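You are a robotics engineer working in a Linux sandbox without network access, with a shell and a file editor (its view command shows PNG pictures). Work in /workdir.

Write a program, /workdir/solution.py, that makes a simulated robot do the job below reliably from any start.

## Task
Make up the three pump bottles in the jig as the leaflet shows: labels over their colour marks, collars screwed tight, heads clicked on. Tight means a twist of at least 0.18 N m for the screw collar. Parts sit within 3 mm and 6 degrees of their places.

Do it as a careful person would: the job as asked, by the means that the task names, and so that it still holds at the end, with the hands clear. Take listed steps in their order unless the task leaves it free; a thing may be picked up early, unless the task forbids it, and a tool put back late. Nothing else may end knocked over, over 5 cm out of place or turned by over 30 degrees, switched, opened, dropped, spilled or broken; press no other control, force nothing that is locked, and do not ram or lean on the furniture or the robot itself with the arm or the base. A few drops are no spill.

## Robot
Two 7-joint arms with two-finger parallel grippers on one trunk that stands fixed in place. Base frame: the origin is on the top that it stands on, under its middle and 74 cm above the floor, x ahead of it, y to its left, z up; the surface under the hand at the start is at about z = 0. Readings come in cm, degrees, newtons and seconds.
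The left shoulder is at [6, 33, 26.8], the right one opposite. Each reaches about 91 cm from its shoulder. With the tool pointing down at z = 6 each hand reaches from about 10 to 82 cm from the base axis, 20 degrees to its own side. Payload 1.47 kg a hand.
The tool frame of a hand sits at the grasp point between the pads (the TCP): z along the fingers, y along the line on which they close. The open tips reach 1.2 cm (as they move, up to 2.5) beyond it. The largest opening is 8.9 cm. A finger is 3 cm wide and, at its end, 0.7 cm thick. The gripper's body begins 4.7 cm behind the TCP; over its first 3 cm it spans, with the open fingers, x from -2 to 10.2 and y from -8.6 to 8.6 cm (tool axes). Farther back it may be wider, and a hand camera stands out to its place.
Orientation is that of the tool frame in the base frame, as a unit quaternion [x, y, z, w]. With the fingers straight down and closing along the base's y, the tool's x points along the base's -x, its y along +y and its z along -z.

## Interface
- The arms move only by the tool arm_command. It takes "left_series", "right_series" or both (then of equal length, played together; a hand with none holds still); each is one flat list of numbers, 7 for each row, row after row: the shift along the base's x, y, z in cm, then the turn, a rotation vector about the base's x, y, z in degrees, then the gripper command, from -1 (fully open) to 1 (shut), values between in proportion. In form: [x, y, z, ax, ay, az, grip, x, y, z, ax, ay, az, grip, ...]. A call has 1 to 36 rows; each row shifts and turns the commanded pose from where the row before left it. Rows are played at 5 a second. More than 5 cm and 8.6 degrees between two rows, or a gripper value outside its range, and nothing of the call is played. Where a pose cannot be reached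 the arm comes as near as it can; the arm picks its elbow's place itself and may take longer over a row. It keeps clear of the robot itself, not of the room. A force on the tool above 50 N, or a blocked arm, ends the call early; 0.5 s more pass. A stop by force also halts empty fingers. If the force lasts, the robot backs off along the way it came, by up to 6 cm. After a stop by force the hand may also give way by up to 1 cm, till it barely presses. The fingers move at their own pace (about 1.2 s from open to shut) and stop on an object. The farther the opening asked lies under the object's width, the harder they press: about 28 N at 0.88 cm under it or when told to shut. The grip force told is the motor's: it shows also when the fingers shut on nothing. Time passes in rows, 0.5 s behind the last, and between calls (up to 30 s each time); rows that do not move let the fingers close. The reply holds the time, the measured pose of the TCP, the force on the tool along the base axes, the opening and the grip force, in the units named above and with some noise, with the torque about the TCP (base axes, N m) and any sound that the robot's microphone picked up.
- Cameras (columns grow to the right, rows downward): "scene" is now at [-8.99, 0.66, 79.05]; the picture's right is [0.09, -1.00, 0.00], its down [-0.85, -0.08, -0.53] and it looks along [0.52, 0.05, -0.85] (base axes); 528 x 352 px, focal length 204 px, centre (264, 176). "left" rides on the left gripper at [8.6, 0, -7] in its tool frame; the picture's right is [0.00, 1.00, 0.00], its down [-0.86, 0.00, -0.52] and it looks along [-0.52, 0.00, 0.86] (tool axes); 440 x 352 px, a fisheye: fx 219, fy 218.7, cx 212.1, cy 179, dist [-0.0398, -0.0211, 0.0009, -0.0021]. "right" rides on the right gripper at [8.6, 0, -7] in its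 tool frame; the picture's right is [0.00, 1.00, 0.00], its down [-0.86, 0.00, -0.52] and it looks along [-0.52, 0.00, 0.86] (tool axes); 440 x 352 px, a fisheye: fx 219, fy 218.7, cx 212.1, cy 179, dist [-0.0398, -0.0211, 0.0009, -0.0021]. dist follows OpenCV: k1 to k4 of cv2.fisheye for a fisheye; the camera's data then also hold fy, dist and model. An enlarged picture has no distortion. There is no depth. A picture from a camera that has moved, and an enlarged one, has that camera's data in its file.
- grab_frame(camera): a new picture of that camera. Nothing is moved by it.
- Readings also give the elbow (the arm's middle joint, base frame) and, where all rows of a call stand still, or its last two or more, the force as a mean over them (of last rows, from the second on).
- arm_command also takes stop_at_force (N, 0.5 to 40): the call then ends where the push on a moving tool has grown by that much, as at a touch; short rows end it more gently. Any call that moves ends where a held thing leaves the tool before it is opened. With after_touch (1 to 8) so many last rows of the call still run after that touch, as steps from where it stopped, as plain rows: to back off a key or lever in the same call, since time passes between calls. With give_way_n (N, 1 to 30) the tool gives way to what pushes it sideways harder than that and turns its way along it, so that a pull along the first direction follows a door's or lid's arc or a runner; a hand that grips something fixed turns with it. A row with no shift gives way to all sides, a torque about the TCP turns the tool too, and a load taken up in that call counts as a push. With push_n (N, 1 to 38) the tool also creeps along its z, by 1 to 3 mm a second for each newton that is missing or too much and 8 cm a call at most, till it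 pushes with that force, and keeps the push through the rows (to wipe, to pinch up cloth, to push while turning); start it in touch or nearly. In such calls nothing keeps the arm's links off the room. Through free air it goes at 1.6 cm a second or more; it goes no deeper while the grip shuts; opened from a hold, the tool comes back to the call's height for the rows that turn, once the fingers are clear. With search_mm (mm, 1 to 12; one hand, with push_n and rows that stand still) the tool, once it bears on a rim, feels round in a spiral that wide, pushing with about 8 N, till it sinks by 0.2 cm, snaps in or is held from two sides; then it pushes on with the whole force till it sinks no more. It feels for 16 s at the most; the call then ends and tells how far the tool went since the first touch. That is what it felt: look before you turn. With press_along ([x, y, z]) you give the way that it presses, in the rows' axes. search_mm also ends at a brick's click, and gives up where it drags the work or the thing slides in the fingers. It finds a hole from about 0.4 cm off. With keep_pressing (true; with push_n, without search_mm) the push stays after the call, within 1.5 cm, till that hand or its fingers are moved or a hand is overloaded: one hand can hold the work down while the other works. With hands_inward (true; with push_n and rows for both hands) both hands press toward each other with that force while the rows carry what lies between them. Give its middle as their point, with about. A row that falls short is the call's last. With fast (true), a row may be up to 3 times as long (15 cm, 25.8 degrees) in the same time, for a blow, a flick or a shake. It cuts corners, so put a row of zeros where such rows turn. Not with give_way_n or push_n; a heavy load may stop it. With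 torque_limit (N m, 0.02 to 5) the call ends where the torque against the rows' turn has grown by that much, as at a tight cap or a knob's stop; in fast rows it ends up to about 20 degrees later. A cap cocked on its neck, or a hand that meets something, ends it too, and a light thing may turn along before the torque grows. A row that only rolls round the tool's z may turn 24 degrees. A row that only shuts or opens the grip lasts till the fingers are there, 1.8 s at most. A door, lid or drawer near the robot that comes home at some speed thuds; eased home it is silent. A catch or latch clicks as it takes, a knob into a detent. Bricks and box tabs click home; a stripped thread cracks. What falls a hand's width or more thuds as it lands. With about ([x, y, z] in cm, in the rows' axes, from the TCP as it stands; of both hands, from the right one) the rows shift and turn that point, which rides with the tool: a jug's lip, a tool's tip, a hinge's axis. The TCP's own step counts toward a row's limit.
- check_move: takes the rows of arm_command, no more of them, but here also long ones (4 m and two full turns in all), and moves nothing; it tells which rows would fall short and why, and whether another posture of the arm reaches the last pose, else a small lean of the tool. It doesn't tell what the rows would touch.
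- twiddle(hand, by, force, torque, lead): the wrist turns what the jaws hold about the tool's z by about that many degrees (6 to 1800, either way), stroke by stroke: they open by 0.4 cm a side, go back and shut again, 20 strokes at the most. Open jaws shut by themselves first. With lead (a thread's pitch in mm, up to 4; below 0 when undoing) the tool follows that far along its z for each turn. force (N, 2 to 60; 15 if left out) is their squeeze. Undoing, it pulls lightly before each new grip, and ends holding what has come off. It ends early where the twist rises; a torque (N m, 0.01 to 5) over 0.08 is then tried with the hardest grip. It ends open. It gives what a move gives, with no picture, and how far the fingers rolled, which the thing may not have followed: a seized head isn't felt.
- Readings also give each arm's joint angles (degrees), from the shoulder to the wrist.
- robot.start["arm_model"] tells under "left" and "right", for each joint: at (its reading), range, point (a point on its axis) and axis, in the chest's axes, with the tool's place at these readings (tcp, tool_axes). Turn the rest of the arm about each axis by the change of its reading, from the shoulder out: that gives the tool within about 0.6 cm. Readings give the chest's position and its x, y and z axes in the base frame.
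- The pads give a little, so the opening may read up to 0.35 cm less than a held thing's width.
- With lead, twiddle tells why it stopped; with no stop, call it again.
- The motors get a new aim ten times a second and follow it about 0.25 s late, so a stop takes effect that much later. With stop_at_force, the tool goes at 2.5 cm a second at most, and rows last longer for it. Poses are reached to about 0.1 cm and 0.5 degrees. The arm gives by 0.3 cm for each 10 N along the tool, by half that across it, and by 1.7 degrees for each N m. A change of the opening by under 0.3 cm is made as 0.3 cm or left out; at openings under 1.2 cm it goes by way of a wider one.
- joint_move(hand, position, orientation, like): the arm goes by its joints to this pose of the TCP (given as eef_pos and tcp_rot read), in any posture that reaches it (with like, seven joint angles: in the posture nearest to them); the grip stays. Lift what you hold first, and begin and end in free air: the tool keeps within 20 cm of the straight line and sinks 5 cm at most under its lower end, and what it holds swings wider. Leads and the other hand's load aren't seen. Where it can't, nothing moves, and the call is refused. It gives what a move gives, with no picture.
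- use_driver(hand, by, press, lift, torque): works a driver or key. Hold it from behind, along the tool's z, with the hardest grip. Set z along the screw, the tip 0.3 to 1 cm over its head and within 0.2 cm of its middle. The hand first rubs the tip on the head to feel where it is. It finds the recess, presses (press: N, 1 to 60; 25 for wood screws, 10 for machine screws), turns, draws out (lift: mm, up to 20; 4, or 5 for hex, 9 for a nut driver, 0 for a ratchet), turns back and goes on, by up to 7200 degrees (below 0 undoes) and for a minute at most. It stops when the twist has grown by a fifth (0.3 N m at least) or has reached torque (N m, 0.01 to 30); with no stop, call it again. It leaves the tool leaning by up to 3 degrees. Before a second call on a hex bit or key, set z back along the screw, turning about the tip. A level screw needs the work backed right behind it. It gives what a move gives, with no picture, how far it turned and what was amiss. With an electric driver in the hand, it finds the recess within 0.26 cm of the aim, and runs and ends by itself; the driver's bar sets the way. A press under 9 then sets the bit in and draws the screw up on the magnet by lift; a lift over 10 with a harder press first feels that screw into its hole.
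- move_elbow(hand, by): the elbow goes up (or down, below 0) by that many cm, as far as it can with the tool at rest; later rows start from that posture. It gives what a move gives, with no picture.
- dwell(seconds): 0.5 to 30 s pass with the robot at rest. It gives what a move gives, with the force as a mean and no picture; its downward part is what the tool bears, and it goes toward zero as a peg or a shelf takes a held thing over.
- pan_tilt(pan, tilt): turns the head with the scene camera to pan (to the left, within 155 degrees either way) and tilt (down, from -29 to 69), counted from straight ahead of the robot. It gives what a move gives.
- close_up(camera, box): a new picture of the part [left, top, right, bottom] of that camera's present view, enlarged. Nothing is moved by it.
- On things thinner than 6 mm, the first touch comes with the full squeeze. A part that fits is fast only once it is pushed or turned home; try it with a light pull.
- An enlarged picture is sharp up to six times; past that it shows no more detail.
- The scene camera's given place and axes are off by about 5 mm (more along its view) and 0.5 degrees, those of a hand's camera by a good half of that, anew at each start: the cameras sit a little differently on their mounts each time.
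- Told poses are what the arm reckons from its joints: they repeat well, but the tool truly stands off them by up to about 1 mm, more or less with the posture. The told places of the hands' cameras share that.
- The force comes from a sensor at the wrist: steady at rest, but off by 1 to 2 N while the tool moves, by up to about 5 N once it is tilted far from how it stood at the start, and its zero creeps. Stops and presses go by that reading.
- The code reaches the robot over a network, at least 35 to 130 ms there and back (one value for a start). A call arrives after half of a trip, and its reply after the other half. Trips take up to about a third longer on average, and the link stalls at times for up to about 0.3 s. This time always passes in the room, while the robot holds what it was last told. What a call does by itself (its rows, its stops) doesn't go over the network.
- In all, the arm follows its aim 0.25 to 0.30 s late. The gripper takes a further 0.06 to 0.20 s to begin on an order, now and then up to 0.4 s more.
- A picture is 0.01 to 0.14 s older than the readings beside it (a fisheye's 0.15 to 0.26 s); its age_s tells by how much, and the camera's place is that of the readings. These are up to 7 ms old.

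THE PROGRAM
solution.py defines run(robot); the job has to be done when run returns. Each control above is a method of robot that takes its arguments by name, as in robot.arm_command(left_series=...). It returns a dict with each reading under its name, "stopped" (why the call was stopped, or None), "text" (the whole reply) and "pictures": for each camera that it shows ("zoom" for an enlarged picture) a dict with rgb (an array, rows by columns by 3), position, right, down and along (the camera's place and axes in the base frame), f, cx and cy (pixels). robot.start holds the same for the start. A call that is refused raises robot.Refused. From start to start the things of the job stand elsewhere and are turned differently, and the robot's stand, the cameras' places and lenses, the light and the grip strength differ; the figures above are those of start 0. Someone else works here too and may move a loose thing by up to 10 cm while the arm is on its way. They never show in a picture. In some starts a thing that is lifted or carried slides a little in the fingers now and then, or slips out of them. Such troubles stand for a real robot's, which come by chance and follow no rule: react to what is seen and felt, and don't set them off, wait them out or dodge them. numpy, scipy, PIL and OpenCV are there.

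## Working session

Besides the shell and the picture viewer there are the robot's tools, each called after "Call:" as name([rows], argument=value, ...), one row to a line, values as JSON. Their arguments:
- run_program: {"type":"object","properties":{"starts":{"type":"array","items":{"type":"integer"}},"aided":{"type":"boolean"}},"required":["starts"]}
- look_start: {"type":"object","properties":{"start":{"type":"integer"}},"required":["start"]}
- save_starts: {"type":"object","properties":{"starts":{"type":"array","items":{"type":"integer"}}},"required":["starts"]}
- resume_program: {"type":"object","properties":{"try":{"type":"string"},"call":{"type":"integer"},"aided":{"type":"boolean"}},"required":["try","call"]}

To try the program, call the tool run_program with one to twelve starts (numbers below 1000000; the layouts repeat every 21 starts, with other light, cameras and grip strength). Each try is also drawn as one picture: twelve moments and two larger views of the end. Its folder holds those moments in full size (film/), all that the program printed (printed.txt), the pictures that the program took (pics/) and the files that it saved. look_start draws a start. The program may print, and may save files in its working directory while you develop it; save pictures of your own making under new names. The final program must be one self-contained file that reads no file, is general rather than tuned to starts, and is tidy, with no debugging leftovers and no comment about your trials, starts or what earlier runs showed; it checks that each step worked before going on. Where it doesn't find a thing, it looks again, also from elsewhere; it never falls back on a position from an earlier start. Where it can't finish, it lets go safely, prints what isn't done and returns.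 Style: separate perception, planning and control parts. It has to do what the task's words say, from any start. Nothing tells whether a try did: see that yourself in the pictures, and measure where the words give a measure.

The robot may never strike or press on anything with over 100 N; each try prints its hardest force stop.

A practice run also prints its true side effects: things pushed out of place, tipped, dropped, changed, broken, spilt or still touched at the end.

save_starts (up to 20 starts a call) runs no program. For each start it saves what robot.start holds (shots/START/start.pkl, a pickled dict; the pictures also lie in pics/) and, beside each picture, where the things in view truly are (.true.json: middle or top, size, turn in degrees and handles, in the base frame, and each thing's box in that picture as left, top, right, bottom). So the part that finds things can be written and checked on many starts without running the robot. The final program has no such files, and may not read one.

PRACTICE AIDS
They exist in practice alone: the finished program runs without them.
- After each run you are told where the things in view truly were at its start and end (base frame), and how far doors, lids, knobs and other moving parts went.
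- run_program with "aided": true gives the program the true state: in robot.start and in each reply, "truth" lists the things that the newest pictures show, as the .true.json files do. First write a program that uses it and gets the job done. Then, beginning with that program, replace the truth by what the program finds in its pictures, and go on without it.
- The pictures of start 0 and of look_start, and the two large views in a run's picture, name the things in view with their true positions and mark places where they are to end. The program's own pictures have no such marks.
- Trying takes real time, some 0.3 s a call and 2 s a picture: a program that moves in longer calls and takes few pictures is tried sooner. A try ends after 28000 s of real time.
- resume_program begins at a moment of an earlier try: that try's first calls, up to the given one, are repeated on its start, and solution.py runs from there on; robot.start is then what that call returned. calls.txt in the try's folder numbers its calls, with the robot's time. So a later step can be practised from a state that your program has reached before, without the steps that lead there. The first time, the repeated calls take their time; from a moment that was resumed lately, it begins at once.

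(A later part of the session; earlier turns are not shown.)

```bash
cd /workdir && cat src/q_skills.py src/r_job.py
```

```text
# ---------------------------------------------------------------------------------------------
# Skills: the single steps of the job.
# ---------------------------------------------------------------------------------------------

def spiral(step, rings):
    """Level offsets round a point, the nearest first."""
    return [np.zeros(3)] + [ring * step * level(60 * k / ring) for ring in range(1, rings + 1) for k in range(6 * ring)]


class Skills:
    SQUEEZE = 0.95
    TIGHT, STILL_TIGHT, LEAD = 0.3, 0.25, 3.0
    HARDEST_PRESS = 38.0
    GIVE = 0.06

    def __init__(self, eyes, handling):
        self.eyes, self.handling = eyes, handling
        self.mover, self.world = eyes.mover, eyes.world

    def pick(self, part, station, hold):
        """Grasps a part and lifts it above the other parts."""
        arm, (high, ready, *_) = station.arm, station.poses
        self.mover.go(station)
        arm.set_opening(hold.opening)
        try:
            self._approach(arm, ready, part)
            self.eyes.confirm(arm, part)
            _, ready, grasp, lifted = self.handling.pick_course(part, hold)
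            arm.place(ready)
            self.handling.failed_grasps.append(grasp)
            self._approach(arm, grasp, part)
            self._grip(arm, hold.width, part)
            self.handling.failed_grasps.pop()
        except Setback:
            arm.set_opening(hold.opening)
            arm.move(ready)
            arm.move(high)
            raise
        self.world.parts.remove(part)
        arm.held, arm.hold = part, hold
        arm.move(lifted)

    @staticmethod
    def _approach(arm, goal, part):
        if arm.touch(goal, 5, step=0.5):
            raise Setback(f"the hand met something on its way to the {part.name}", part.middle)

    def _grip(self, arm, width, part):
        arm.set_opening(width - self.SQUEEZE)
        print("grip", part.name, width, arm.width)  # DEV
        if abs(arm.width - width) > 0.35:
            raise Setback(f"the fingers have not got the {part.name} as they should", part.middle)

    def put(self, arm, goals):
        """Takes the held part to one of the goals and lets it go there."""
        part = arm.held
        self.eyes.measure_hold(arm)
        found = self.handling.put_station(arm, part, arm.hold, goals)
        if not found:
            raise Setback(f"the {part.name} cannot be put down as it is held")
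        station, goal = found
        self.mover.go(station)
        self.eyes.measure_hold(arm)
        if goal.pocket is not None:
            goal = goal.moved(self.eyes.aim(arm, goal.pocket))
        above, release, clear, away = self.handling.put_course(part, arm.hold, goal)
        if gap(release, station.poses[1])[1] > 8:
            raise Setback(f"the {part.name} has turned in the fingers")
        clicks = arm.link.clicks
        try:
            if goal.pocket is None:
                self._set_down(arm, above, release, goal)
            else:
                self._fit_on(arm, above, release, goal)
        except Setback:
            arm.move(shifted(arm.tool, (above[2, 3] - arm.tool[2, 3]) * UP))
            raise
        offset = arm.tool[:3, 3] - release[:3, 3]
        arm.set_opening(arm.hold.width + RELEASE)
        arm.held = None
        part = Part(part.kind, goal.rest, part.colour, goal.propped, goal.pocket)
        part.fast = part.kind is HEAD and arm.link.clicks > clicks
        self.world.parts.append(part)
        arm.move(shifted(clear, offset), step=0.8)
        arm.move(shifted(away, offset))

    @staticmethod
    def _set_down(arm, above, release, goal):
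        arm.move(above)
        arm.move(shifted(release, 2 * UP))
        arm.touch(shifted(release, -0.5 * UP * (goal.fall == 0)), 4, step=0.25)
        print("set down", arm.tool[2, 3] - release[2, 3])  # DEV
        if arm.tool[2, 3] - release[2, 3] > 1.0:
            raise Setback(f"something is under the {arm.held.name}")

    def _fit_on(self, arm, above, release, goal):
        """Lowers the held part onto its seat; where it meets a rim, tries again a little to the side."""
        kind = arm.held.kind
        arm.move(above)
        height = max(kind.entry - goal.fall, 0)
        foot = apply(inverse(arm.hold.tool), kind.bottom * UP)
        for offset in spiral(0.15, 2):
            arm.place(shifted(release, offset + (height + 0.6) * UP), foot)
            height = self._sink(arm, shifted(release, offset), goal.fall)
            if height < kind.caught:
                return
            arm.move(shifted(arm.tool, 0.6 * UP))
        raise Setback(f"the {arm.held.name} does not go into its place")

    def _sink(self, arm, release, fall):
        """Pushes the held part down, the harder as long as it yields; returns how far above `release` it ends."""
        kind, height = arm.held.kind, math.inf
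        for force in kind.pushes:
            arm.touch(shifted(release, -(0.3 + self.GIVE * force) * UP * (fall == 0)), force, step=0.3)
            before, height = height, arm.tool[2, 3] - release[2, 3]
            print("fit", arm.held.name, (arm.tool - release)[:2, 3], force, round(height, 2), arm.force)  # DEV
            if height < kind.caught / 2 or height > max(before - 0.03, 1.5 * kind.caught):
                break
        return height

    @contextlib.contextmanager
    def _over(self, part, depth, opening, yaws=range(0, 360, 15), rolls=()):
        """Brings a hand straight over a mounted part, and lifts it away afterwards.

        Yields the arm and the tool pose in which the finger tips are `depth` below the part's top.
        """
        height = part.T[2, 3] + part.kind.top - depth + finger_reach(opening)
        station = self.handling.overhead_station(part, height, yaws, rolls, opening)
        if not station:
            raise Setback(f"no hand can get over the {part.name}")
        arm, work = station.arm, station.poses[1].copy()
        self.mover.go(station)
        arm.set_opening(opening)
        self.eyes.confirm(arm, part)
        work[:2, 3] = part.T[:2, 3]
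        try:
            arm.place(shifted(work, (depth + 1) * UP))
            yield arm, work
        finally:
            if abs(arm.opening - opening) > 0.3:
                arm.set_opening(opening)
            arm.move(shifted(arm.tool, 7 * UP))

    def screw(self, collar):
        """Turns a collar down till the twist tells that it is tight."""
        with self._over(collar, 1.35, COLLAR.width + 1.5, rolls=(125, 0, -125, 0)) as (arm, work):
            self._approach(arm, work, collar)
            self._grip(arm, COLLAR.width, collar)
            arm.touch(shifted(work, -1.0 * UP), 4, step=0.2)
            print("collar touch", arm.tool[2, 3] - work[2, 3])  # DEV
            if not any(arm.twiddle(720, self.TIGHT, self.LEAD) for _ in range(3)):
                raise Setback("the collar does not get tight")

    def retighten(self, collar, head):
        """Turns a collar on as far as the spout above it lets the fingers; tells whether it is tight."""
        spout, stroke = bearing(head.T[:3, 0]), 36
        yaws = (spout + stroke / 2, spout + stroke / 2 + 180)
        with self._over(collar, 1.0, COLLAR.width + 1.5, yaws, [-stroke]) as (arm, work):
            self._approach(arm, work, collar)
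            self._grip(arm, COLLAR.width, collar)
            reply = arm.play([(0, 0, 0, 0, 0, -1)] * stroke, torque_limit=self.STILL_TIGHT)
            print("retighten", round(gap(arm.tool, work)[1], 1), reply["stopped"], reply[arm.name + "_wrist_torque"])  # DEV
            return "torque" in (reply["stopped"] or "")

    def press(self, head):
        """Pushes a head home with the tips of the shut fingers, which roll to and fro so that it does not jam."""
        rolling = [(0, 0, 0, 0, 0, roll) for roll in (5, 5, -5, -5, -5, -5, 5, 5)]
        with self._over(head, 0, 0, rolls=(10, -10, 0)) as (arm, work):
            if not arm.touch(shifted(work, -1.0 * UP), 3, step=0.2):
                raise Setback("the head is not on its stem", head.middle)
            print("head touch", arm.tool[2, 3] - work[2, 3])  # DEV
            unloaded, clicks, depth = arm.force[2], arm.link.clicks, 0.0
            for _ in range(12):
                push = arm.force[2] - unloaded
                step = np.clip(self.GIVE * (self.HARDEST_PRESS - push), 0, 0.35)
                drift = np.clip(work[:2, 3] - arm.tool[:2, 3], -0.1, 0.1)
                arm.play([(*drift, -step, 0, 0, 0), *rolling * int(push > 10), np.zeros(6), np.zeros(6)])
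                depth += step
                print("  press", arm.tool[:3, 3] - work[:3, 3], arm.force)  # DEV
                if arm.link.clicks > clicks:
                    break
            rise = arm.tool[2, 3] - finger_reach(0) - HEAD.top - self.world.seat(HEAD, head.pocket)[2, 3]
            arm.play([(0, 0, (depth + 0.5) / 6, 0, 0, 0)] * 6)
            print("pressed", round(rise, 2), arm.link.clicks - clicks)  # DEV
            if arm.link.clicks == clicks and rise > 0.15:
                raise Setback("the head does not click home")

    def turn_spout(self, head):
        """Turns a head that is home till its spout points to the front."""
        spout = bearing(head.T[:3, 0])
        front = bearing(self.world.seat(HEAD, head.pocket)[:3, 0])
        with self._over(head, 1.15, HEAD.width + 1.4, (spout, spout + 180), [wrap(front - spout)]) as (arm, work):
            self._approach(arm, work, head)
            self._grip(arm, HEAD.width, head)
            R = turn(UP, wrap(front - spout) + wrap(spout - bearing(head.T[:3, 0])))
            for share in (0.5, 1):
                arm.move(between(work, pose(R @ work[:3, :3], work[:3, 3]), share))
            arm.link.settle()
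            head.T = pose(R @ head.T[:3, :3], head.T[:3, 3])


# ---------------------------------------------------------------------------------------------
# The job: the leaflet's steps in their order.
# ---------------------------------------------------------------------------------------------

class Job:
    MOST_STEPS, MOST_REPEATS, MOST_SETBACKS = 160, 6, 40
    SEATED, UPRIGHT, FACING = 0.25, 6.0, 3.0

    def __init__(self, robot):
        self.link = Link(robot)
        self.arms = [Arm(self.link, name) for name in ("left", "right")]
        cameras = Cameras(self.link, self.arms)
        self.world = cameras.find_world()
        planner = Planner(self.world, self.arms)
        self.mover, self.handling = Mover(planner), Handling(planner)
        self.eyes = Eyes(cameras, self.mover)
        self.skills = Skills(self.eyes, self.handling)
        self.setbacks = collections.Counter()
        self.errands = []
        self.jolted = set(range(len(POCKET_PLACES)))

    def do(self):
        for arm in self.arms:
            self.attempt(self.eyes.calibrate, arm)
        self.attempt(self.eyes.read_marks)
        if not any(self.attempt(self.advance) for _ in range(self.MOST_STEPS)):
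            raise Stuck("the work does not come to an end")

    def attempt(self, step, *arguments):
        """Repeats a step till it goes through, unless there are too many setbacks."""
        while True:
            try:
                return step(*arguments)
            except Setback as setback:
                self.take_stock(setback)
                self.setbacks[str(setback)] += 1
                if self.setbacks[str(setback)] > self.MOST_REPEATS or sum(self.setbacks.values()) > self.MOST_SETBACKS:
                    raise Stuck(str(setback)) from None

    def take_stock(self, setback):
        """Notes what a setback has made uncertain."""
        print(f"Setback: {setback}.")
        self.link.call("dwell", seconds=1.0)
        if setback.near is not None:
            self.world.unsettle(setback.near)
        for arm in self.arms:
            if arm.held and not arm.holding:
                self.world.unsettle(apply(arm.held_pose, arm.held.kind.middle))
                arm.held = None

    def advance(self):
        """Takes the next step of the job; tells whether none was left."""
        holder = next((arm for arm in self.arms if arm.held), None)
        if holder:
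            self.skills.put(holder, self.errands.pop() if self.errands else self.refuges(holder))
        elif not self.world.surveyed:
            self.eyes.survey()
        else:
            return not (any(self.work_on(kind) for kind in STACK) or self.try_collars())
        return False

    def refuges(self, arm):
        return self.handling.refuges(arm.held, arm.held_pose[:3, :3])

    def work_on(self, kind):
        """Takes the next step with the parts of one kind; tells whether there was one."""
        world = self.world
        mounted = [part for part in world.parts if part.kind is kind and part.pocket is not None]
        perched = next((part for part in mounted if kind.perch and not part.fast), None)
        unchecked = [part for part in mounted if not part.checked and not world.covered(part)]
        if perched:
            self.fasten(perched)
        elif world.loose(kind):
            self.fetch(world.loose(kind))
        elif world.vacant(kind):
            world.surveyed = False
            raise Setback(f"one {kind.name} is not to be found")
        elif unchecked:
            self.check(unchecked)
        else:
            return False
        return True

    def fetch(self, parts):
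        """Picks up one of the parts; first those that block a pocket or lie awkwardly."""
        for part in sorted(parts, key=lambda p: (not (p.kind is BOTTLE and p.propped), p.tilt < 35, -p.middle[1])):
            if not self.eyes.locate(part):
                raise Setback(f"the {part.name} is no longer where it was", part.middle)
            plan = self.handling.plan(part, [k for k in self.world.vacant(part.kind) if self.world.suits(part, k)])
            if plan:
                station, hold, goals = plan
                print("plan", part.name, part.T[:3, 3], round(part.tilt), station.arm.name, "cost %.1f w %.1f pitch %.0f" % (station.cost, hold.width, angle(hold.tool[:3, 2], -UP)), "mount" if goals[0].pocket is not None else "stage")  # DEV
                self.errands = [goals] * 3
                return self.skills.pick(part, station, hold)
        raise Setback(f"no {parts[0].kind.name} can be grasped")

    def fasten(self, part):
        """Screws a collar tight or presses a head home; where that fails, looks how the part sits."""
        self.jolted.add(part.pocket)
        try:
            (self.skills.screw if part.kind is COLLAR else self.skills.press)(part)
        except Setback:
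            self.check([part])
            raise
        part.T[2, 3] = self.world.seat(part.kind, part.pocket)[2, 3]
        part.fast, part.checked = True, False

    def check(self, parts):
        """Looks whether mounted parts sit as they should, and has those that do not done again."""
        self.eyes.inspect(parts)
        for part in parts:
            kind, seat = part.kind, self.world.seat(part.kind, part.pocket)
            rise, askew = part.T[2, 3] - seat[2, 3], abs(wrap(bearing(part.T[:3, 0]) - bearing(seat[:3, 0])))
            if rise > self.SEATED or part.tilt > self.UPRIGHT or kind is BOTTLE and askew > 45:
                print(f"The {part.name} does not sit right.")
                part.fast = False
                if not kind.perch or rise > kind.perch + kind.caught + self.SEATED or part.tilt > 2 * self.UPRIGHT:
                    part.pocket = None
            elif kind is HEAD and part.fast and askew > self.FACING:
                self.jolted.add(part.pocket)
                self.skills.turn_spout(part)
            else:
                part.checked = True

    def try_collars(self):
        """Makes sure of the collars, which work on a head can shake loose; tells whether there was one to try."""
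        pockets = sorted(self.jolted)
        for pocket in pockets:
            head = self.world.mounted(HEAD, pocket)
            head.checked = False
            if self.skills.retighten(self.world.mounted(COLLAR, pocket), head):
                self.jolted.remove(pocket)
        return bool(pockets)

    def withdraw(self):
        """Lays down what is still held and takes the hands away."""
        for arm in sorted(self.arms * 3, key=lambda arm: not arm.held):
            try:
                if arm.holding:
                    self.skills.put(arm, self.refuges(arm))
                if arm not in self.mover.resting:
                    self.mover.park(arm)
            except Setback as setback:
                self.take_stock(setback)

    def undone(self):
        """The names of the parts that are not known to be mounted as they should."""
        names = []
        for pocket, side in enumerate(("left", "middle", "right")):
            for kind in STACK:
                part = self.world.mounted(kind, pocket)
                if not part or kind.perch and not part.fast or not (part.checked or self.world.covered(part)):
                    names.append(f"the {side} {kind.name}")
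        return names


def run(robot):
    try:
        job = Job(robot)
    except (Setback, Stuck) as reason:
        print(f"Nothing is done: {reason}.")
        return
    try:
        job.do()
    except Stuck as reason:
        print(f"Giving up: {reason}.")
    job.withdraw()
    print(f"Not done: {', '.join(job.undone())}." if job.undone() else "All three bottles are made up.")
```

```bash
cd /workdir && python3 build.py dev.py && cat src/a_geom.py src/b_world.py src/m_control.py
```

```text
2518 lines
import collections
import contextlib
import functools
import itertools
import math

import cv2
import numpy as np
from scipy.sparse.csgraph import dijkstra
from scipy.spatial.distance import cdist
from scipy.spatial.transform import Rotation

UP = np.array([0.0, 0.0, 1.0])


def unit(v):
    v = np.asarray(v, float)
    return v / np.maximum(np.linalg.norm(v, axis=-1, keepdims=True), 1e-12)


def turn(axis, degrees):
    return Rotation.from_rotvec(unit(axis) * math.radians(degrees)).as_matrix()


def rot_log(R):
    return Rotation.from_matrix(R).as_rotvec()


def rot_exp(v):
    return Rotation.from_rotvec(v).as_matrix()


def pose(R=None, p=(0, 0, 0)):
    T = np.eye(4)
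    if R is not None:
        T[:3, :3] = R
    T[:3, 3] = p
    return T


def inverse(T):
    return pose(T[:3, :3].T, -T[:3, :3].T @ T[:3, 3])


def apply(T, points):
    return np.asarray(points, float) @ T[:3, :3].T + T[:3, 3]


def carried(poses, spheres):
    """Spheres (x, y, z, radius) of one frame, with that frame at each of the poses."""
    centres = spheres[:, :3] @ np.swapaxes(poses[..., :3, :3], -1, -2) + poses[..., None, :3, 3]
    return np.concatenate([centres, np.broadcast_to(spheres[:, 3:], (*centres.shape[:-1], 1))], axis=-1)


def shifted(T, by):
    return pose(T[:3, :3], T[:3, 3] + by)


def between(A, B, s):
    """The pose a fraction s along the straight way from A to B."""
    spin = rot_log(B[:3, :3] @ A[:3, :3].T)
    return pose(rot_exp(spin * s) @ A[:3, :3], A[:3, 3] + (B[:3, 3] - A[:3, 3]) * s)


def gap(A, B):
    """Distance (cm) and angle (degrees) between two poses."""
    return (float(np.linalg.norm(A[:3, 3] - B[:3, 3])),
            math.degrees(np.linalg.norm(rot_log(A[:3, :3] @ B[:3, :3].T))))


def angle(a, b):
    return math.degrees(math.acos(float(np.clip(unit(a) @ unit(b), -1, 1))))


def align(a, b):
    """The least rotation that takes the direction a to b."""
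    return turn(np.cross(a, b), angle(a, b))


def axes(z, x):
    """A rotation with the given z axis and its x axis as near to x as can be."""
    z = unit(z)
    y = unit(np.cross(z, x))
    return np.column_stack([np.cross(y, z), y, z])


def level(degrees):
    return np.array([math.cos(math.radians(degrees)), math.sin(math.radians(degrees)), 0.0])


def bearing(v):
    return math.degrees(math.atan2(v[1], v[0]))


def wrap(degrees, period=360.0):
    return (degrees + period / 2) % period - period / 2


# ---------------------------------------------------------------------------------------------
# What the things of the job are like. Lengths are in cm.
# ---------------------------------------------------------------------------------------------

class Piece:
    """A convex body of level rings (z, radius[, straight half length in x, and in y])."""

    def __init__(self, *rings, at=(0.0, 0.0)):
        rings = np.array([(*r, 0, 0)[:4] for r in rings], float)
        around = (np.arange(32) + 0.5) * np.pi / 16
        circle = np.column_stack([np.cos(around), np.sin(around)])
        outline = at + rings[:, 1, None, None] * circle + rings[:, None, 2:] * np.sign(circle)
        heights = np.broadcast_to(rings[:, 0, None, None], (len(rings), 32, 1))
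        self.points = np.unique(np.concatenate([outline, heights], axis=2).reshape(-1, 3), axis=0)
        widest = rings[np.argmax(rings[:, 1:] @ (2, 1, 1))]
        self.corner = widest[1]
        self.half = np.append(widest[2:] + widest[1], np.ptp(rings[:, 0]) / 2)
        self.centre = np.append(at, rings[:, 0].min() + self.half[2])

    def spheres(self):
        """Spheres that roughly cover the piece."""
        longest = np.argmax(self.half)
        radius = np.linalg.norm(np.delete(self.half, longest)) * 0.9
        along = np.eye(3)[longest] * max(self.half[longest] - radius / 2, 0)
        return beads(self.centre - along, self.centre + along, radius, 1.2)


def block(xs, ys, zs):
    half = (np.ptp(xs) / 2, np.ptp(ys) / 2)
    return Piece((zs[0], 0, *half), (zs[1], 0, *half), at=(np.mean(xs), np.mean(ys)))


def beads(a, b, radius, spacing=0.8):
    """Spheres (x, y, z, radius) in a row from a to b."""
    count = math.ceil(math.dist(a, b) / (radius * spacing)) + 1
    return np.column_stack([np.linspace(a, b, count), np.full(count, radius)])


class Thing:
    """Pieces at a pose in the base frame."""

    def __init__(self, name, pieces, T):
        self.name, self.pieces, self.T = name, pieces, T

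    def points(self, T=None):
        return apply(self.T if T is None else T, np.vstack([p.points for p in self.pieces]))


BOARD_TOP, JIG_TOP, POCKET_FLOOR, RACK_TOP = 0.9, 5.3, 2.3, 10.3
POCKET_HALF = 2.3
POCKET_PLACES = (8.5, 0.0, -8.5)
RACK_HOLES = ((7.0, 21.0), (7.0, 27.0), (7.0, 33.0))
RACK_SHELVES = ((7.0, 24.0), (7.0, 30.0))
COLOURS = ("pink", "green", "blue")

# The work place in the bench frame, whose origin lies on the table under the middle of the jig.
BOARD_SPAN = ((-17.0, 13.0), (-37.0, 37.0))
JIG_SPAN = ((-4.5, 4.5), (-13.5, 13.5))
RACK_SPAN = ((5.0, 9.0), (18.0, 36.0))
TABLE_SPANS = (((-44.5, 35.5), (-44.0, 60.5)), ((-44.5, -9.5), (-61.5, -44.0)))
FIXTURES = {
    "table": [block(*span, (-9, 0)) for span in TABLE_SPANS],
    "board": [block(*BOARD_SPAN, (-1, BOARD_TOP))],
    "pegs": [Piece((0, 0.25), (1.7, 0.25), at=(-10.0, y)) for y in (-20.2, -26.7, -33.2)],
    "jig": [block(*JIG_SPAN, (BOARD_TOP, JIG_TOP))],
    "rack": [block(*RACK_SPAN, (BOARD_TOP, RACK_TOP))],
    "walls": [block((-9, 60), (-90, -45.5), (-80, 200)), block((-120, 0), (-90, -62), (-80, 200)),
              block((37, 60), (-90, 150), (-80, 200)), block((12, 40), (-50, 150), (61, 90)),
              block((23, 40), (-50, 150), (49, 62))],
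}
LEAFLET_FOOT, LEAFLET_LEAN, LEAFLET_HALF, LEAFLET_LENGTH = 15.5, 27.0, 21.0, 29.7
LEAFLET = [block((0, 14), (-LEAFLET_HALF - 1, LEAFLET_HALF + 1), (0, LEAFLET_LENGTH))]
PART_CEILING = 12.0


class Grip:
    """Two sides of a part that lie `width` apart over some heights, at these turns about the z axis of `frame`."""

    def __init__(self, width, heights, rolls=range(0, 360, 15), cost=0.0, frame=np.eye(4)):
        self.width, self.heights, self.rolls, self.cost, self.frame = width, heights, rolls, cost, frame


class Shape:
    """What a camera sees of a thing: the outline of some pieces, and the edges of flat faces and holes.

    Each of the `rims` is a ring, the way it faces along z, and whether it is brighter inside.
    """

    def __init__(self, pieces, rims):
        self.outlined, self.rims = pieces, rims
        self.points = np.vstack([p.points for p in pieces])
        self.bottom, self.top = self.points[:, 2].min(), self.points[:, 2].max()
        self.middle = np.array([0.0, 0.0, (self.bottom + self.top) / 2])
        self.size = np.linalg.norm(self.points - self.middle, axis=1).max()


class Kind(Shape):
    """A kind of part. Its frame has z up as it is mounted and x toward its label or spout.

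    `showing` are the pieces that stay in sight when it is mounted. `rests` are the ways in which it
    lies on level ground and `leans` some in which it lies on an edge, each with the turn about the
    vertical after which it looks the same. Its shape repeats after a turn by `symmetry` about its
    axis (0 for a round part). `seat` is the height of its frame when it is mounted, and it perches
    `perch` above that till it is made fast. Above the perch, it can safely be let go below `caught`,
    clears what it goes onto at `entry`, and is lined up with that at `hover`. `pushes` are the
    rising forces with which it is lowered onto the perch.
    """

    def __init__(self, name, pieces, rims, rests, symmetry, grips, seat, caught, entry, hover,
                 perch=0.0, pushes=(3, 8), leans=(), showing=None):
        super().__init__(pieces, rims)
        self.name, self.pieces, self.sunk = name, pieces, Shape(showing or pieces, rims)
        self.rests, self.leans, self.symmetry, self.grips = rests, list(leans), symmetry, grips
        self.seat, self.perch, self.caught, self.entry, self.hover = seat, perch, caught, entry, hover
        self.pushes, self.width = pushes, grips[0].width
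        self.spheres = np.vstack([piece.spheres() for piece in pieces])

    def levelled(self, R):
        """The resting orientation nearest to R."""
        ups = []
        for rest, _ in self.rests:
            spin = bearing(R[2]) - bearing(rest[2])
            ups.append(turn(UP, round(spin / self.symmetry) * self.symmetry if self.symmetry else spin) @ rest[2])
        return align(R @ max(ups, key=lambda up: up @ R[2]), UP) @ R

    def laid(self, R, place):
        """The pose in which it is turned by R and has its middle over a place on the ground."""
        T = pose(R, place - R @ self.middle)
        return shifted(T, (place[2] - apply(T, self.points)[:, 2].min()) * UP)


def tipped(degrees, roll=0):
    return turn((1, 0, 0), degrees) @ turn(UP, roll)


def bottle_pieces(foot):
    rings = (*foot, (8.3, 1.45), (8.85, 1.25), (9.15, 0.75))
    return [Piece(*[(z, 0.75, half, half) for z, half in rings]), Piece((9.15, 1.22), (10.5, 1.22), (10.75, 1.15))]


INSERT_TOP = [Piece((0, 1.15), (0.2, 1.15)), Piece((0.2, 0.68), (2.3, 0.68), (2.4, 0.55)),
              Piece((2.4, 0.35), (3.5, 0.35), (3.6, 0.27))]
BOTTLE = Kind("bottle", bottle_pieces([(0, 1.3), (0.15, 1.45)]), showing=bottle_pieces([(2.9, 1.45)]),
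              rims=[(Piece((10.75, 0.85)), 1, -1)],
              rests=[(tipped(0), 90), (tipped(90), 360), (tipped(90, 45), 360)], symmetry=90,
              grips=[Grip(4.4, (0.5, 8.3), range(0, 360, 90)), Grip(5.6, (0.5, 8.3), range(45, 360, 90), cost=4.0)],
              seat=POCKET_FLOOR, caught=1.5, entry=3.0, hover=6.0)
INSERT = Kind("insert", INSERT_TOP + [Piece((-3.3, 0.2), (-2.5, 0.75), (0, 0.75)), Piece((-8.8, 0.2), (-3.3, 0.2))],
              showing=INSERT_TOP, rims=[(Piece((3.6, 0.27)), 1, 1)], rests=[(tipped(84), 360)], symmetry=0,
              grips=[Grip(1.36, (0.2, 2.3))], seat=13.1, caught=2.0, entry=8.8, hover=11.0)
COLLAR = Kind("collar", [Piece((0, 1.55), (0.05, 1.6), (1.75, 1.6), (1.8, 1.55))],
              rims=[(Piece((1.8, 0.73)), 1, -1), (Piece((0, 1.35)), -1, -1)],
              rests=[(tipped(0), 0), (tipped(180), 0), (tipped(90), 360)], leans=[(tipped(25), 360), (tipped(155), 360)],
              symmetry=0, grips=[Grip(3.12, (0.05, 1.75))], seat=11.8, perch=0.7, caught=0.4, entry=4.2, hover=7.0)
HEAD = Kind("head",
            [Piece((1.25, 1.18), (1.5, 1.29), (2.25, 1.29), (2.5, 1.17)), Piece((0, 0.77), (0.07, 0.84), (1.25, 0.84)),
             Piece(*[(z, 0.02, 1.13, half) for z, half in ((1.7, 0.23), (1.85, 0.38), (2.2, 0.38), (2.35, 0.23))],
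                   at=(2.15, 0))],
            rims=[], rests=[(tipped(0), 360), (tipped(180), 360), (tipped(90, -16), 360), (tipped(-90, 16), 360)],
            symmetry=360, grips=[Grip(2.6, (1.4, 2.3), (0, 15, 165, 180, 195, 345)), Grip(1.66, (0.05, 1.2), cost=0.3),
                                 Grip(2.5, (-0.8, 0.8), (0, 180), 2.0, pose(tipped(90), (0, 0, 1.25)))],
            seat=15.5, perch=0.45, caught=0.38, entry=0.75, hover=4.5, pushes=(3, 8, 14, 20))
STACK = (BOTTLE, INSERT, COLLAR, HEAD)


class Part(Thing):
    """A part of the kit. It is `propped` while it sits in a hole or on another part.

    `pocket` is where it has been mounted, `fast` whether the work on it is done there, and
    `checked` whether it has been seen to sit right.
    """

    def __init__(self, kind, T, colour=None, propped=False, pocket=None):
        super().__init__(f"{colour} {kind.name}" if colour else kind.name, kind.pieces, T)
        self.kind, self.colour, self.propped = kind, colour, propped
        self.pocket, self.fast, self.checked = pocket, False, False

    @property
    def tilt(self):
        return angle(self.T[:3, 2], UP)

    @property
    def shape(self):
        return self.kind.sunk if self.propped else self.kind

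    @property
    def middle(self):
        return apply(self.T, self.shape.middle)


class World:
    """What is known of the bench and the parts on it. `doubt` is how far off the bench may be."""

    UNSEEN = [block((-22, 35), (-60, 60), (0, PART_CEILING))]

    def __init__(self, bench, leaflet):
        self.bench, self.leaflet, self.doubt = bench, leaflet, 2.0
        self.parts, self.marks = [], None
        self.surveyed, self.last_seen = False, None

    def fixtures(self):
        things = [Thing(name, pieces, self.bench) for name, pieces in FIXTURES.items()]
        return things + [Thing("post", pieces, T) for pieces, T in POST] + [Thing("leaflet", LEAFLET, self.leaflet)]

    def unseen(self):
        """The room in which a loose part may stand unnoticed."""
        return Thing("unseen", self.UNSEEN, self.bench)

    def obstacles(self):
        return self.fixtures() + self.parts + ([] if self.surveyed else [self.unseen()])

    def loose(self, kind):
        return [part for part in self.parts if part.kind is kind and part.pocket is None]

    def mounted(self, kind, pocket):
        return next((part for part in self.parts if part.kind is kind and part.pocket == pocket), None)

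    def under(self, kind, pocket):
        """The part onto which one of this kind goes; None for a bottle or where it is not there yet."""
        return None if kind is BOTTLE else self.mounted(STACK[STACK.index(kind) - 1], pocket)

    def covered(self, part):
        """Whether the next part has been mounted on a mounted one."""
        return any(other.pocket == part.pocket and self.under(other.kind, other.pocket) is part for other in self.parts)

    def vacant(self, kind):
        """The pockets that are ready for a part of this kind."""
        return [pocket for pocket in range(len(POCKET_PLACES))
                if not self.mounted(kind, pocket) and (kind is BOTTLE or self.under(kind, pocket))]

    def suits(self, part, pocket):
        return part.colour in (None, self.marks[pocket])

    def missing(self):
        """Stand-ins for the parts whose places are not known."""
        names = collections.Counter(part.name for part in self.parts)
        kit = [Part(kind, pose(), colour if kind is BOTTLE else None) for kind in STACK for colour in COLOURS]
        return [part for k, part in enumerate(kit) if sum(p.name == part.name for p in kit[:k + 1]) > names[part.name]]

    def unsettle(self, place):
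        """Notes that the parts round a place may have moved: the loose ones have to be found anew."""
        near = [part for part in self.parts if math.dist(part.middle[:2], place[:2]) < 14]
        for part in near:
            part.checked = False
        self.parts = [part for part in self.parts if part not in near or part.pocket is not None]
        self.surveyed, self.last_seen = False, place

    def seat(self, kind, pocket):
        """The pose of a mounted part, with its label or spout to the front."""
        T = self.bench @ pose(turn(UP, 180), (0, POCKET_PLACES[pocket], kind.seat))
        if self.under(kind, pocket):
            T[:2, 3] = self.under(kind, pocket).middle[:2]
        return T

    def grounded(self, points):
        """The points of the table, board, jig or rack that lie under points of the base frame."""
        local = apply(inverse(self.bench), points)
        local[..., 2] = np.select([within(local, span) for span in (JIG_SPAN, RACK_SPAN, BOARD_SPAN)],
                                  [JIG_TOP, RACK_TOP, BOARD_TOP], 0.0)
        return apply(self.bench, local)

    def on_table(self, points, margin=0.0):
        local = apply(inverse(self.bench), points)
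        return np.any([within(local, span, margin) for span in TABLE_SPANS], axis=0)


def within(points, span, margin=0.0):
    return np.all([(points[..., i] > low + margin) & (points[..., i] < high - margin)
                   for i, (low, high) in enumerate(span)], axis=0)


# ---------------------------------------------------------------------------------------------
# What the robot is like.
# ---------------------------------------------------------------------------------------------

WIDEST = 8.9
POST = [([Piece((0, 5.0), (1.5, 5.0)), block((-3, 3), (-3, 3), (0, 12))], pose()),
        ([block((-3, 3), (-3, 3), (0, 70))], pose(turn((0, 1, 0), -12), (0, 0, 8)))]

# Capsules round the left arm with all joints at zero, from its foot: link, two ends, radius.
LINKS = [(0, (0, 0, 2), (0, 0, 14), 6.0), (1, (0, 0, 16), (0, 0, 27), 5.4),
         (2, (0, -7.5, 26.8), (0, -7.5, 42), 5.0), (2, (0, -7.5, 42), (0, 0, 42), 5.0),
         (3, (0, 0, 44), (1, -1, 53), 4.8), (3, (5.25, -2, 56.1), (5.25, 6.5, 56.1), 5.0),
         (4, (5.25, 6.5, 56.1), (-2.5, 6.5, 65.5), 4.9), (4, (-2.5, 6.5, 65.5), (-2.5, 0, 65.5), 4.7),
         (4, (-2.5, 0, 65.5), (-2.5, 0, 76), 4.4), (5, (-2.5, 1, 77), (-2.5, 7, 84), 3.8),
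         (5, (-2.5, 7, 84), (-2.5, 6.5, 90.4), 4.0), (6, (-2.5, 4, 90.4), (-2.5, 0, 90.4), 4.2),
         (6, (-2.5, 0, 90.4), (-10.6, 0, 89.9), 4.3), (6, (-10.1, 0, 90.4), (-10.1, 0, 99), 4.1)]
LENS = np.array([8.6, 0.0, -7.0])
CAMERA_MOUNT = pose(axes((-0.517, 0, 0.856), (0, 1, 0)), LENS)


def finger_reach(width):
    """How far the finger tips reach beyond the tool's centre point at an opening."""
    return math.sqrt(5.5 ** 2 - (width / 2 - 0.9) ** 2) - 2.99


def hand_spheres(width):
    """Spheres round the gripper and its camera, in the tool frame."""
    y, tip = width / 2, finger_reach(width)
    finger = [beads((-1.15, y + 0.4, z), (1.15, y + 0.4, z), 0.4, 2) for z in tip - 0.4 - 0.85 * np.arange(5)]
    finger += [np.array([(x, y + 0.35, tip - 0.15, 0.15) for x in (-1.35, 1.35)]),
               beads((0, y + 0.7, tip - 1.8), (0, y + 0.9, tip - 4.2), 0.7, 1.5)]
    for x in (-0.5, 0.5):
        finger += [beads((x, y + 1.2, tip - 5.2), (x, y + 3.0, tip - 7.8), 1.15, 1.4),
                   beads((x, y + 0.6, tip - 5.3), (x, 2.0, -6.0), 0.9, 2.0)]
    finger += [beads((0, y + 3.0, tip - 7.8), (0, 4.5, -9.0), 1.2, 1.4)]
    finger = np.vstack(finger)
    body = [beads((0, -3.2, z), (0, 3.2, z), r) for z, r in ((-6.7, 2.1), (-8.5, 2.9))]
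    body += [beads((x, -3.9, -5.8), (x, 3.9, -5.8), 1.1, 1.5) for x in (-1.1, 1.1)]
    body += [beads((0, -1.8, z), (0, 1.8, z), 3.8) for z in (-11.0, -14.0)]
    body += [np.array([(0, 0, -17.5, 4.2), (0, 5.3, -18, 1.6), (-4.2, 0, -10, 2.5), (9.2, 0, -8.3, 2.1)]),
             beads((4, 0, -12.3), (8, 0, -9.3), 1.0, 1.5)]
    return np.vstack([finger, finger * (1, -1, 1, 1)] + body)


# ---------------------------------------------------------------------------------------------
# Control: the arms and their grippers.
# ---------------------------------------------------------------------------------------------

class Setback(Exception):
    """A step has not worked and can be tried anew; things may have moved `near` some place."""

    def __init__(self, reason, near=None):
        super().__init__(reason)
        self.near = near


class Refusal(Setback):
    """The robot has not taken an order."""


class Stuck(Exception):
    """The job cannot go on."""


class Link:
    """The connection to the robot, with its latest readings."""

    def __init__(self, robot):
        self.robot = robot
        self.readings = dict(robot.start)
        self.settled, self.clicks = True, 0

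    def call(self, control, **arguments):
        try:
            reply = getattr(self.robot, control)(**arguments)
        except self.robot.Refused as refusal:
            raise Refusal(f"{control} was refused: {refusal}") from None
        self.readings.update(reply)
        self.clicks += any(sound in (reply.get("heard") or "") for sound in ("snap", "click"))
        if control not in ("grab_frame", "close_up"):
            self.settled = control == "dwell"
        return reply

    def settle(self):
        if not self.settled:
            self.call("dwell", seconds=0.5)


class Arm:
    def __init__(self, link, name):
        self.link, self.name = link, name
        self.kin = Kinematics(link.readings["arm_model"][name], np.array(link.readings["chest position"]))
        self.opening = min(self.width, WIDEST)
        self.held, self.hold = None, None

    def _reading(self, what):
        return np.array(self.link.readings[f"{self.name}_{what}"], float)

    @property
    def tool(self):
        return pose(Rotation.from_quat(self._reading("tcp_rot")).as_matrix(), self._reading("eef_pos"))

    @property
    def joints(self):
        return np.radians(self._reading("joint angles"))

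    @property
    def width(self):
        return float(self._reading("grip_width"))

    @property
    def force(self):
        return self._reading("force")

    @property
    def holding(self):
        """Whether the part that was taken is still between the fingers."""
        return self.held is not None and self.width > self.hold.width - 0.55

    @property
    def held_pose(self):
        return self.tool @ inverse(self.hold.tool)

    def load(self):
        """Spheres round the hand and the part in it, in the tool frame."""
        spheres = hand_spheres(self.width)
        if self.held is None:
            return spheres
        return np.vstack([spheres, carried(inverse(self.hold.tool), self.held.kind.spheres)])

    def play(self, rows, **options):
        grip = float(np.clip(1 - 2 * self.opening / WIDEST, -1, 1))
        series = [float(v) for row in rows for v in (*row, grip)]
        return self.link.call("arm_command", **{f"{self.name}_series": series}, **options)

    def set_opening(self, width):
        self.opening = width
        self.play([np.zeros(6)])

    def _line(self, goal, step, **options):
        """Moves the tool straight toward a pose, `step` cm a row; returns why it was stopped, or None."""
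        start = self.tool
        distance, degrees = gap(start, goal)
        count = max(1, math.ceil(max(distance / step, degrees / 6)))
        row = np.append(goal[:3, 3] - start[:3, 3], np.degrees(rot_log(goal[:3, :3] @ start[:3, :3].T))) / count
        for first in range(0, count, 36):
            stopped = self.play([row] * min(36, count - first), **options)["stopped"]
            if stopped:
                return stopped
        return None

    def move(self, goal, step=1.5):
        stopped = self._line(goal, step)
        if stopped:
            raise Setback(f"the {self.name} hand was {stopped}")

    def touch(self, goal, force, step=0.4):
        """Moves toward a pose till the push has grown by `force`; tells whether it has."""
        stopped = self._line(goal, step, stop_at_force=force)
        self.link.settle()
        if self.held and not self.holding:
            raise Setback(f"the {self.held.name} has left the fingers")
        return bool(stopped)

    def place(self, goal, point=(0, 0, 0)):
        """Brings the tool to a pose through free air, and takes out the error left at a point that rides with it."""
        self.move(goal)
        self.link.settle()
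        for _ in range(2):
            miss = apply(goal, point) - apply(self.tool, point)
            if 0.06 < np.linalg.norm(miss) < 1:
                self.play([(*miss, 0, 0, 0)])
                self.link.settle()
        distance, degrees = gap(self.tool, goal)
        if distance > 0.4 or degrees > 2:
            raise Setback(f"the {self.name} hand stays {distance:.1f} cm and {degrees:.0f} degrees off its aim")

    def twiddle(self, degrees, torque, lead):
        """Turns what is between the fingers, stroke by stroke; tells whether the twist reached the torque."""
        reply = self.link.call("twiddle", hand=self.name, by=degrees, force=20, torque=torque, lead=lead)
        self.opening = self.width
        return "torque" in (reply["stopped"] or "")

    def travel(self, route):
        """Goes through some postures; tells whether the arm has taken each of them."""
        for q in route:
            T = self.kin.tool(q[None])[0]
            try:
                reply = self.link.call("joint_move", hand=self.name, position=T[:3, 3].tolist(),
                                       orientation=Rotation.from_matrix(T[:3, :3]).as_quat().tolist(),
                                       like=np.degrees(q).tolist())
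            except Refusal:
                return False
            if reply["stopped"] or gap(self.tool, T)[0] > 1.5:
                raise Setback(f"the {self.name} arm was stopped on its way: {reply['stopped']}")
            wanted, taken = self.kin.spheres(np.array([q, self.joints]), Planner.HAND_BULK)
            if np.linalg.norm(wanted - taken, axis=1).max() > 5:
                print("other posture", np.degrees(q), np.degrees(self.joints))  # DEV
                return False
        return True


class Mover:
    """Takes one arm to a station while the other keeps out of its way."""

    def __init__(self, planner):
        self.planner = planner
        self.resting = set()

    def go(self, station):
        arm, other = station.arm, self.planner.other(station.arm)
        busy = arm.kin.spheres(np.vstack([arm.joints, station.trace[::2]]), Planner.HAND_BULK)
        standing = other.kin.spheres(other.joints[None], Planner.HAND_BULK)[:, np.count_nonzero(other.kin.link_of < 2):]
        if other not in self.resting or sphere_gaps(standing, busy[1:].reshape(-1, 4))[0] < 8:
            if not self.park(other, busy.reshape(-1, 4)):
                self.planner.rule_out(station)
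                raise Setback(f"the {other.name} arm has no place to wait")
        if not self._travel(station):
            self.resting.discard(other)
            raise Setback(f"the {arm.name} arm finds no free way")

    def park(self, arm, busy=None):
        """Takes an arm to a place of rest; tells whether it has come there."""
        for _ in range(3):
            station = self.planner.rest(arm, busy)
            if station and self._travel(station):
                self.resting.add(arm)
                return True
        return False

    def _travel(self, station):
        """Tells whether the arm has come to the station; if not, that station is not chosen again."""
        arm = station.arm
        self.resting.discard(arm)
        for stride in (100, 45):
            route = self.planner.route(arm, station.trace[0], stride)
            if route and arm.travel(route):
                return True
        self.planner.rule_out(station)
        return False
```

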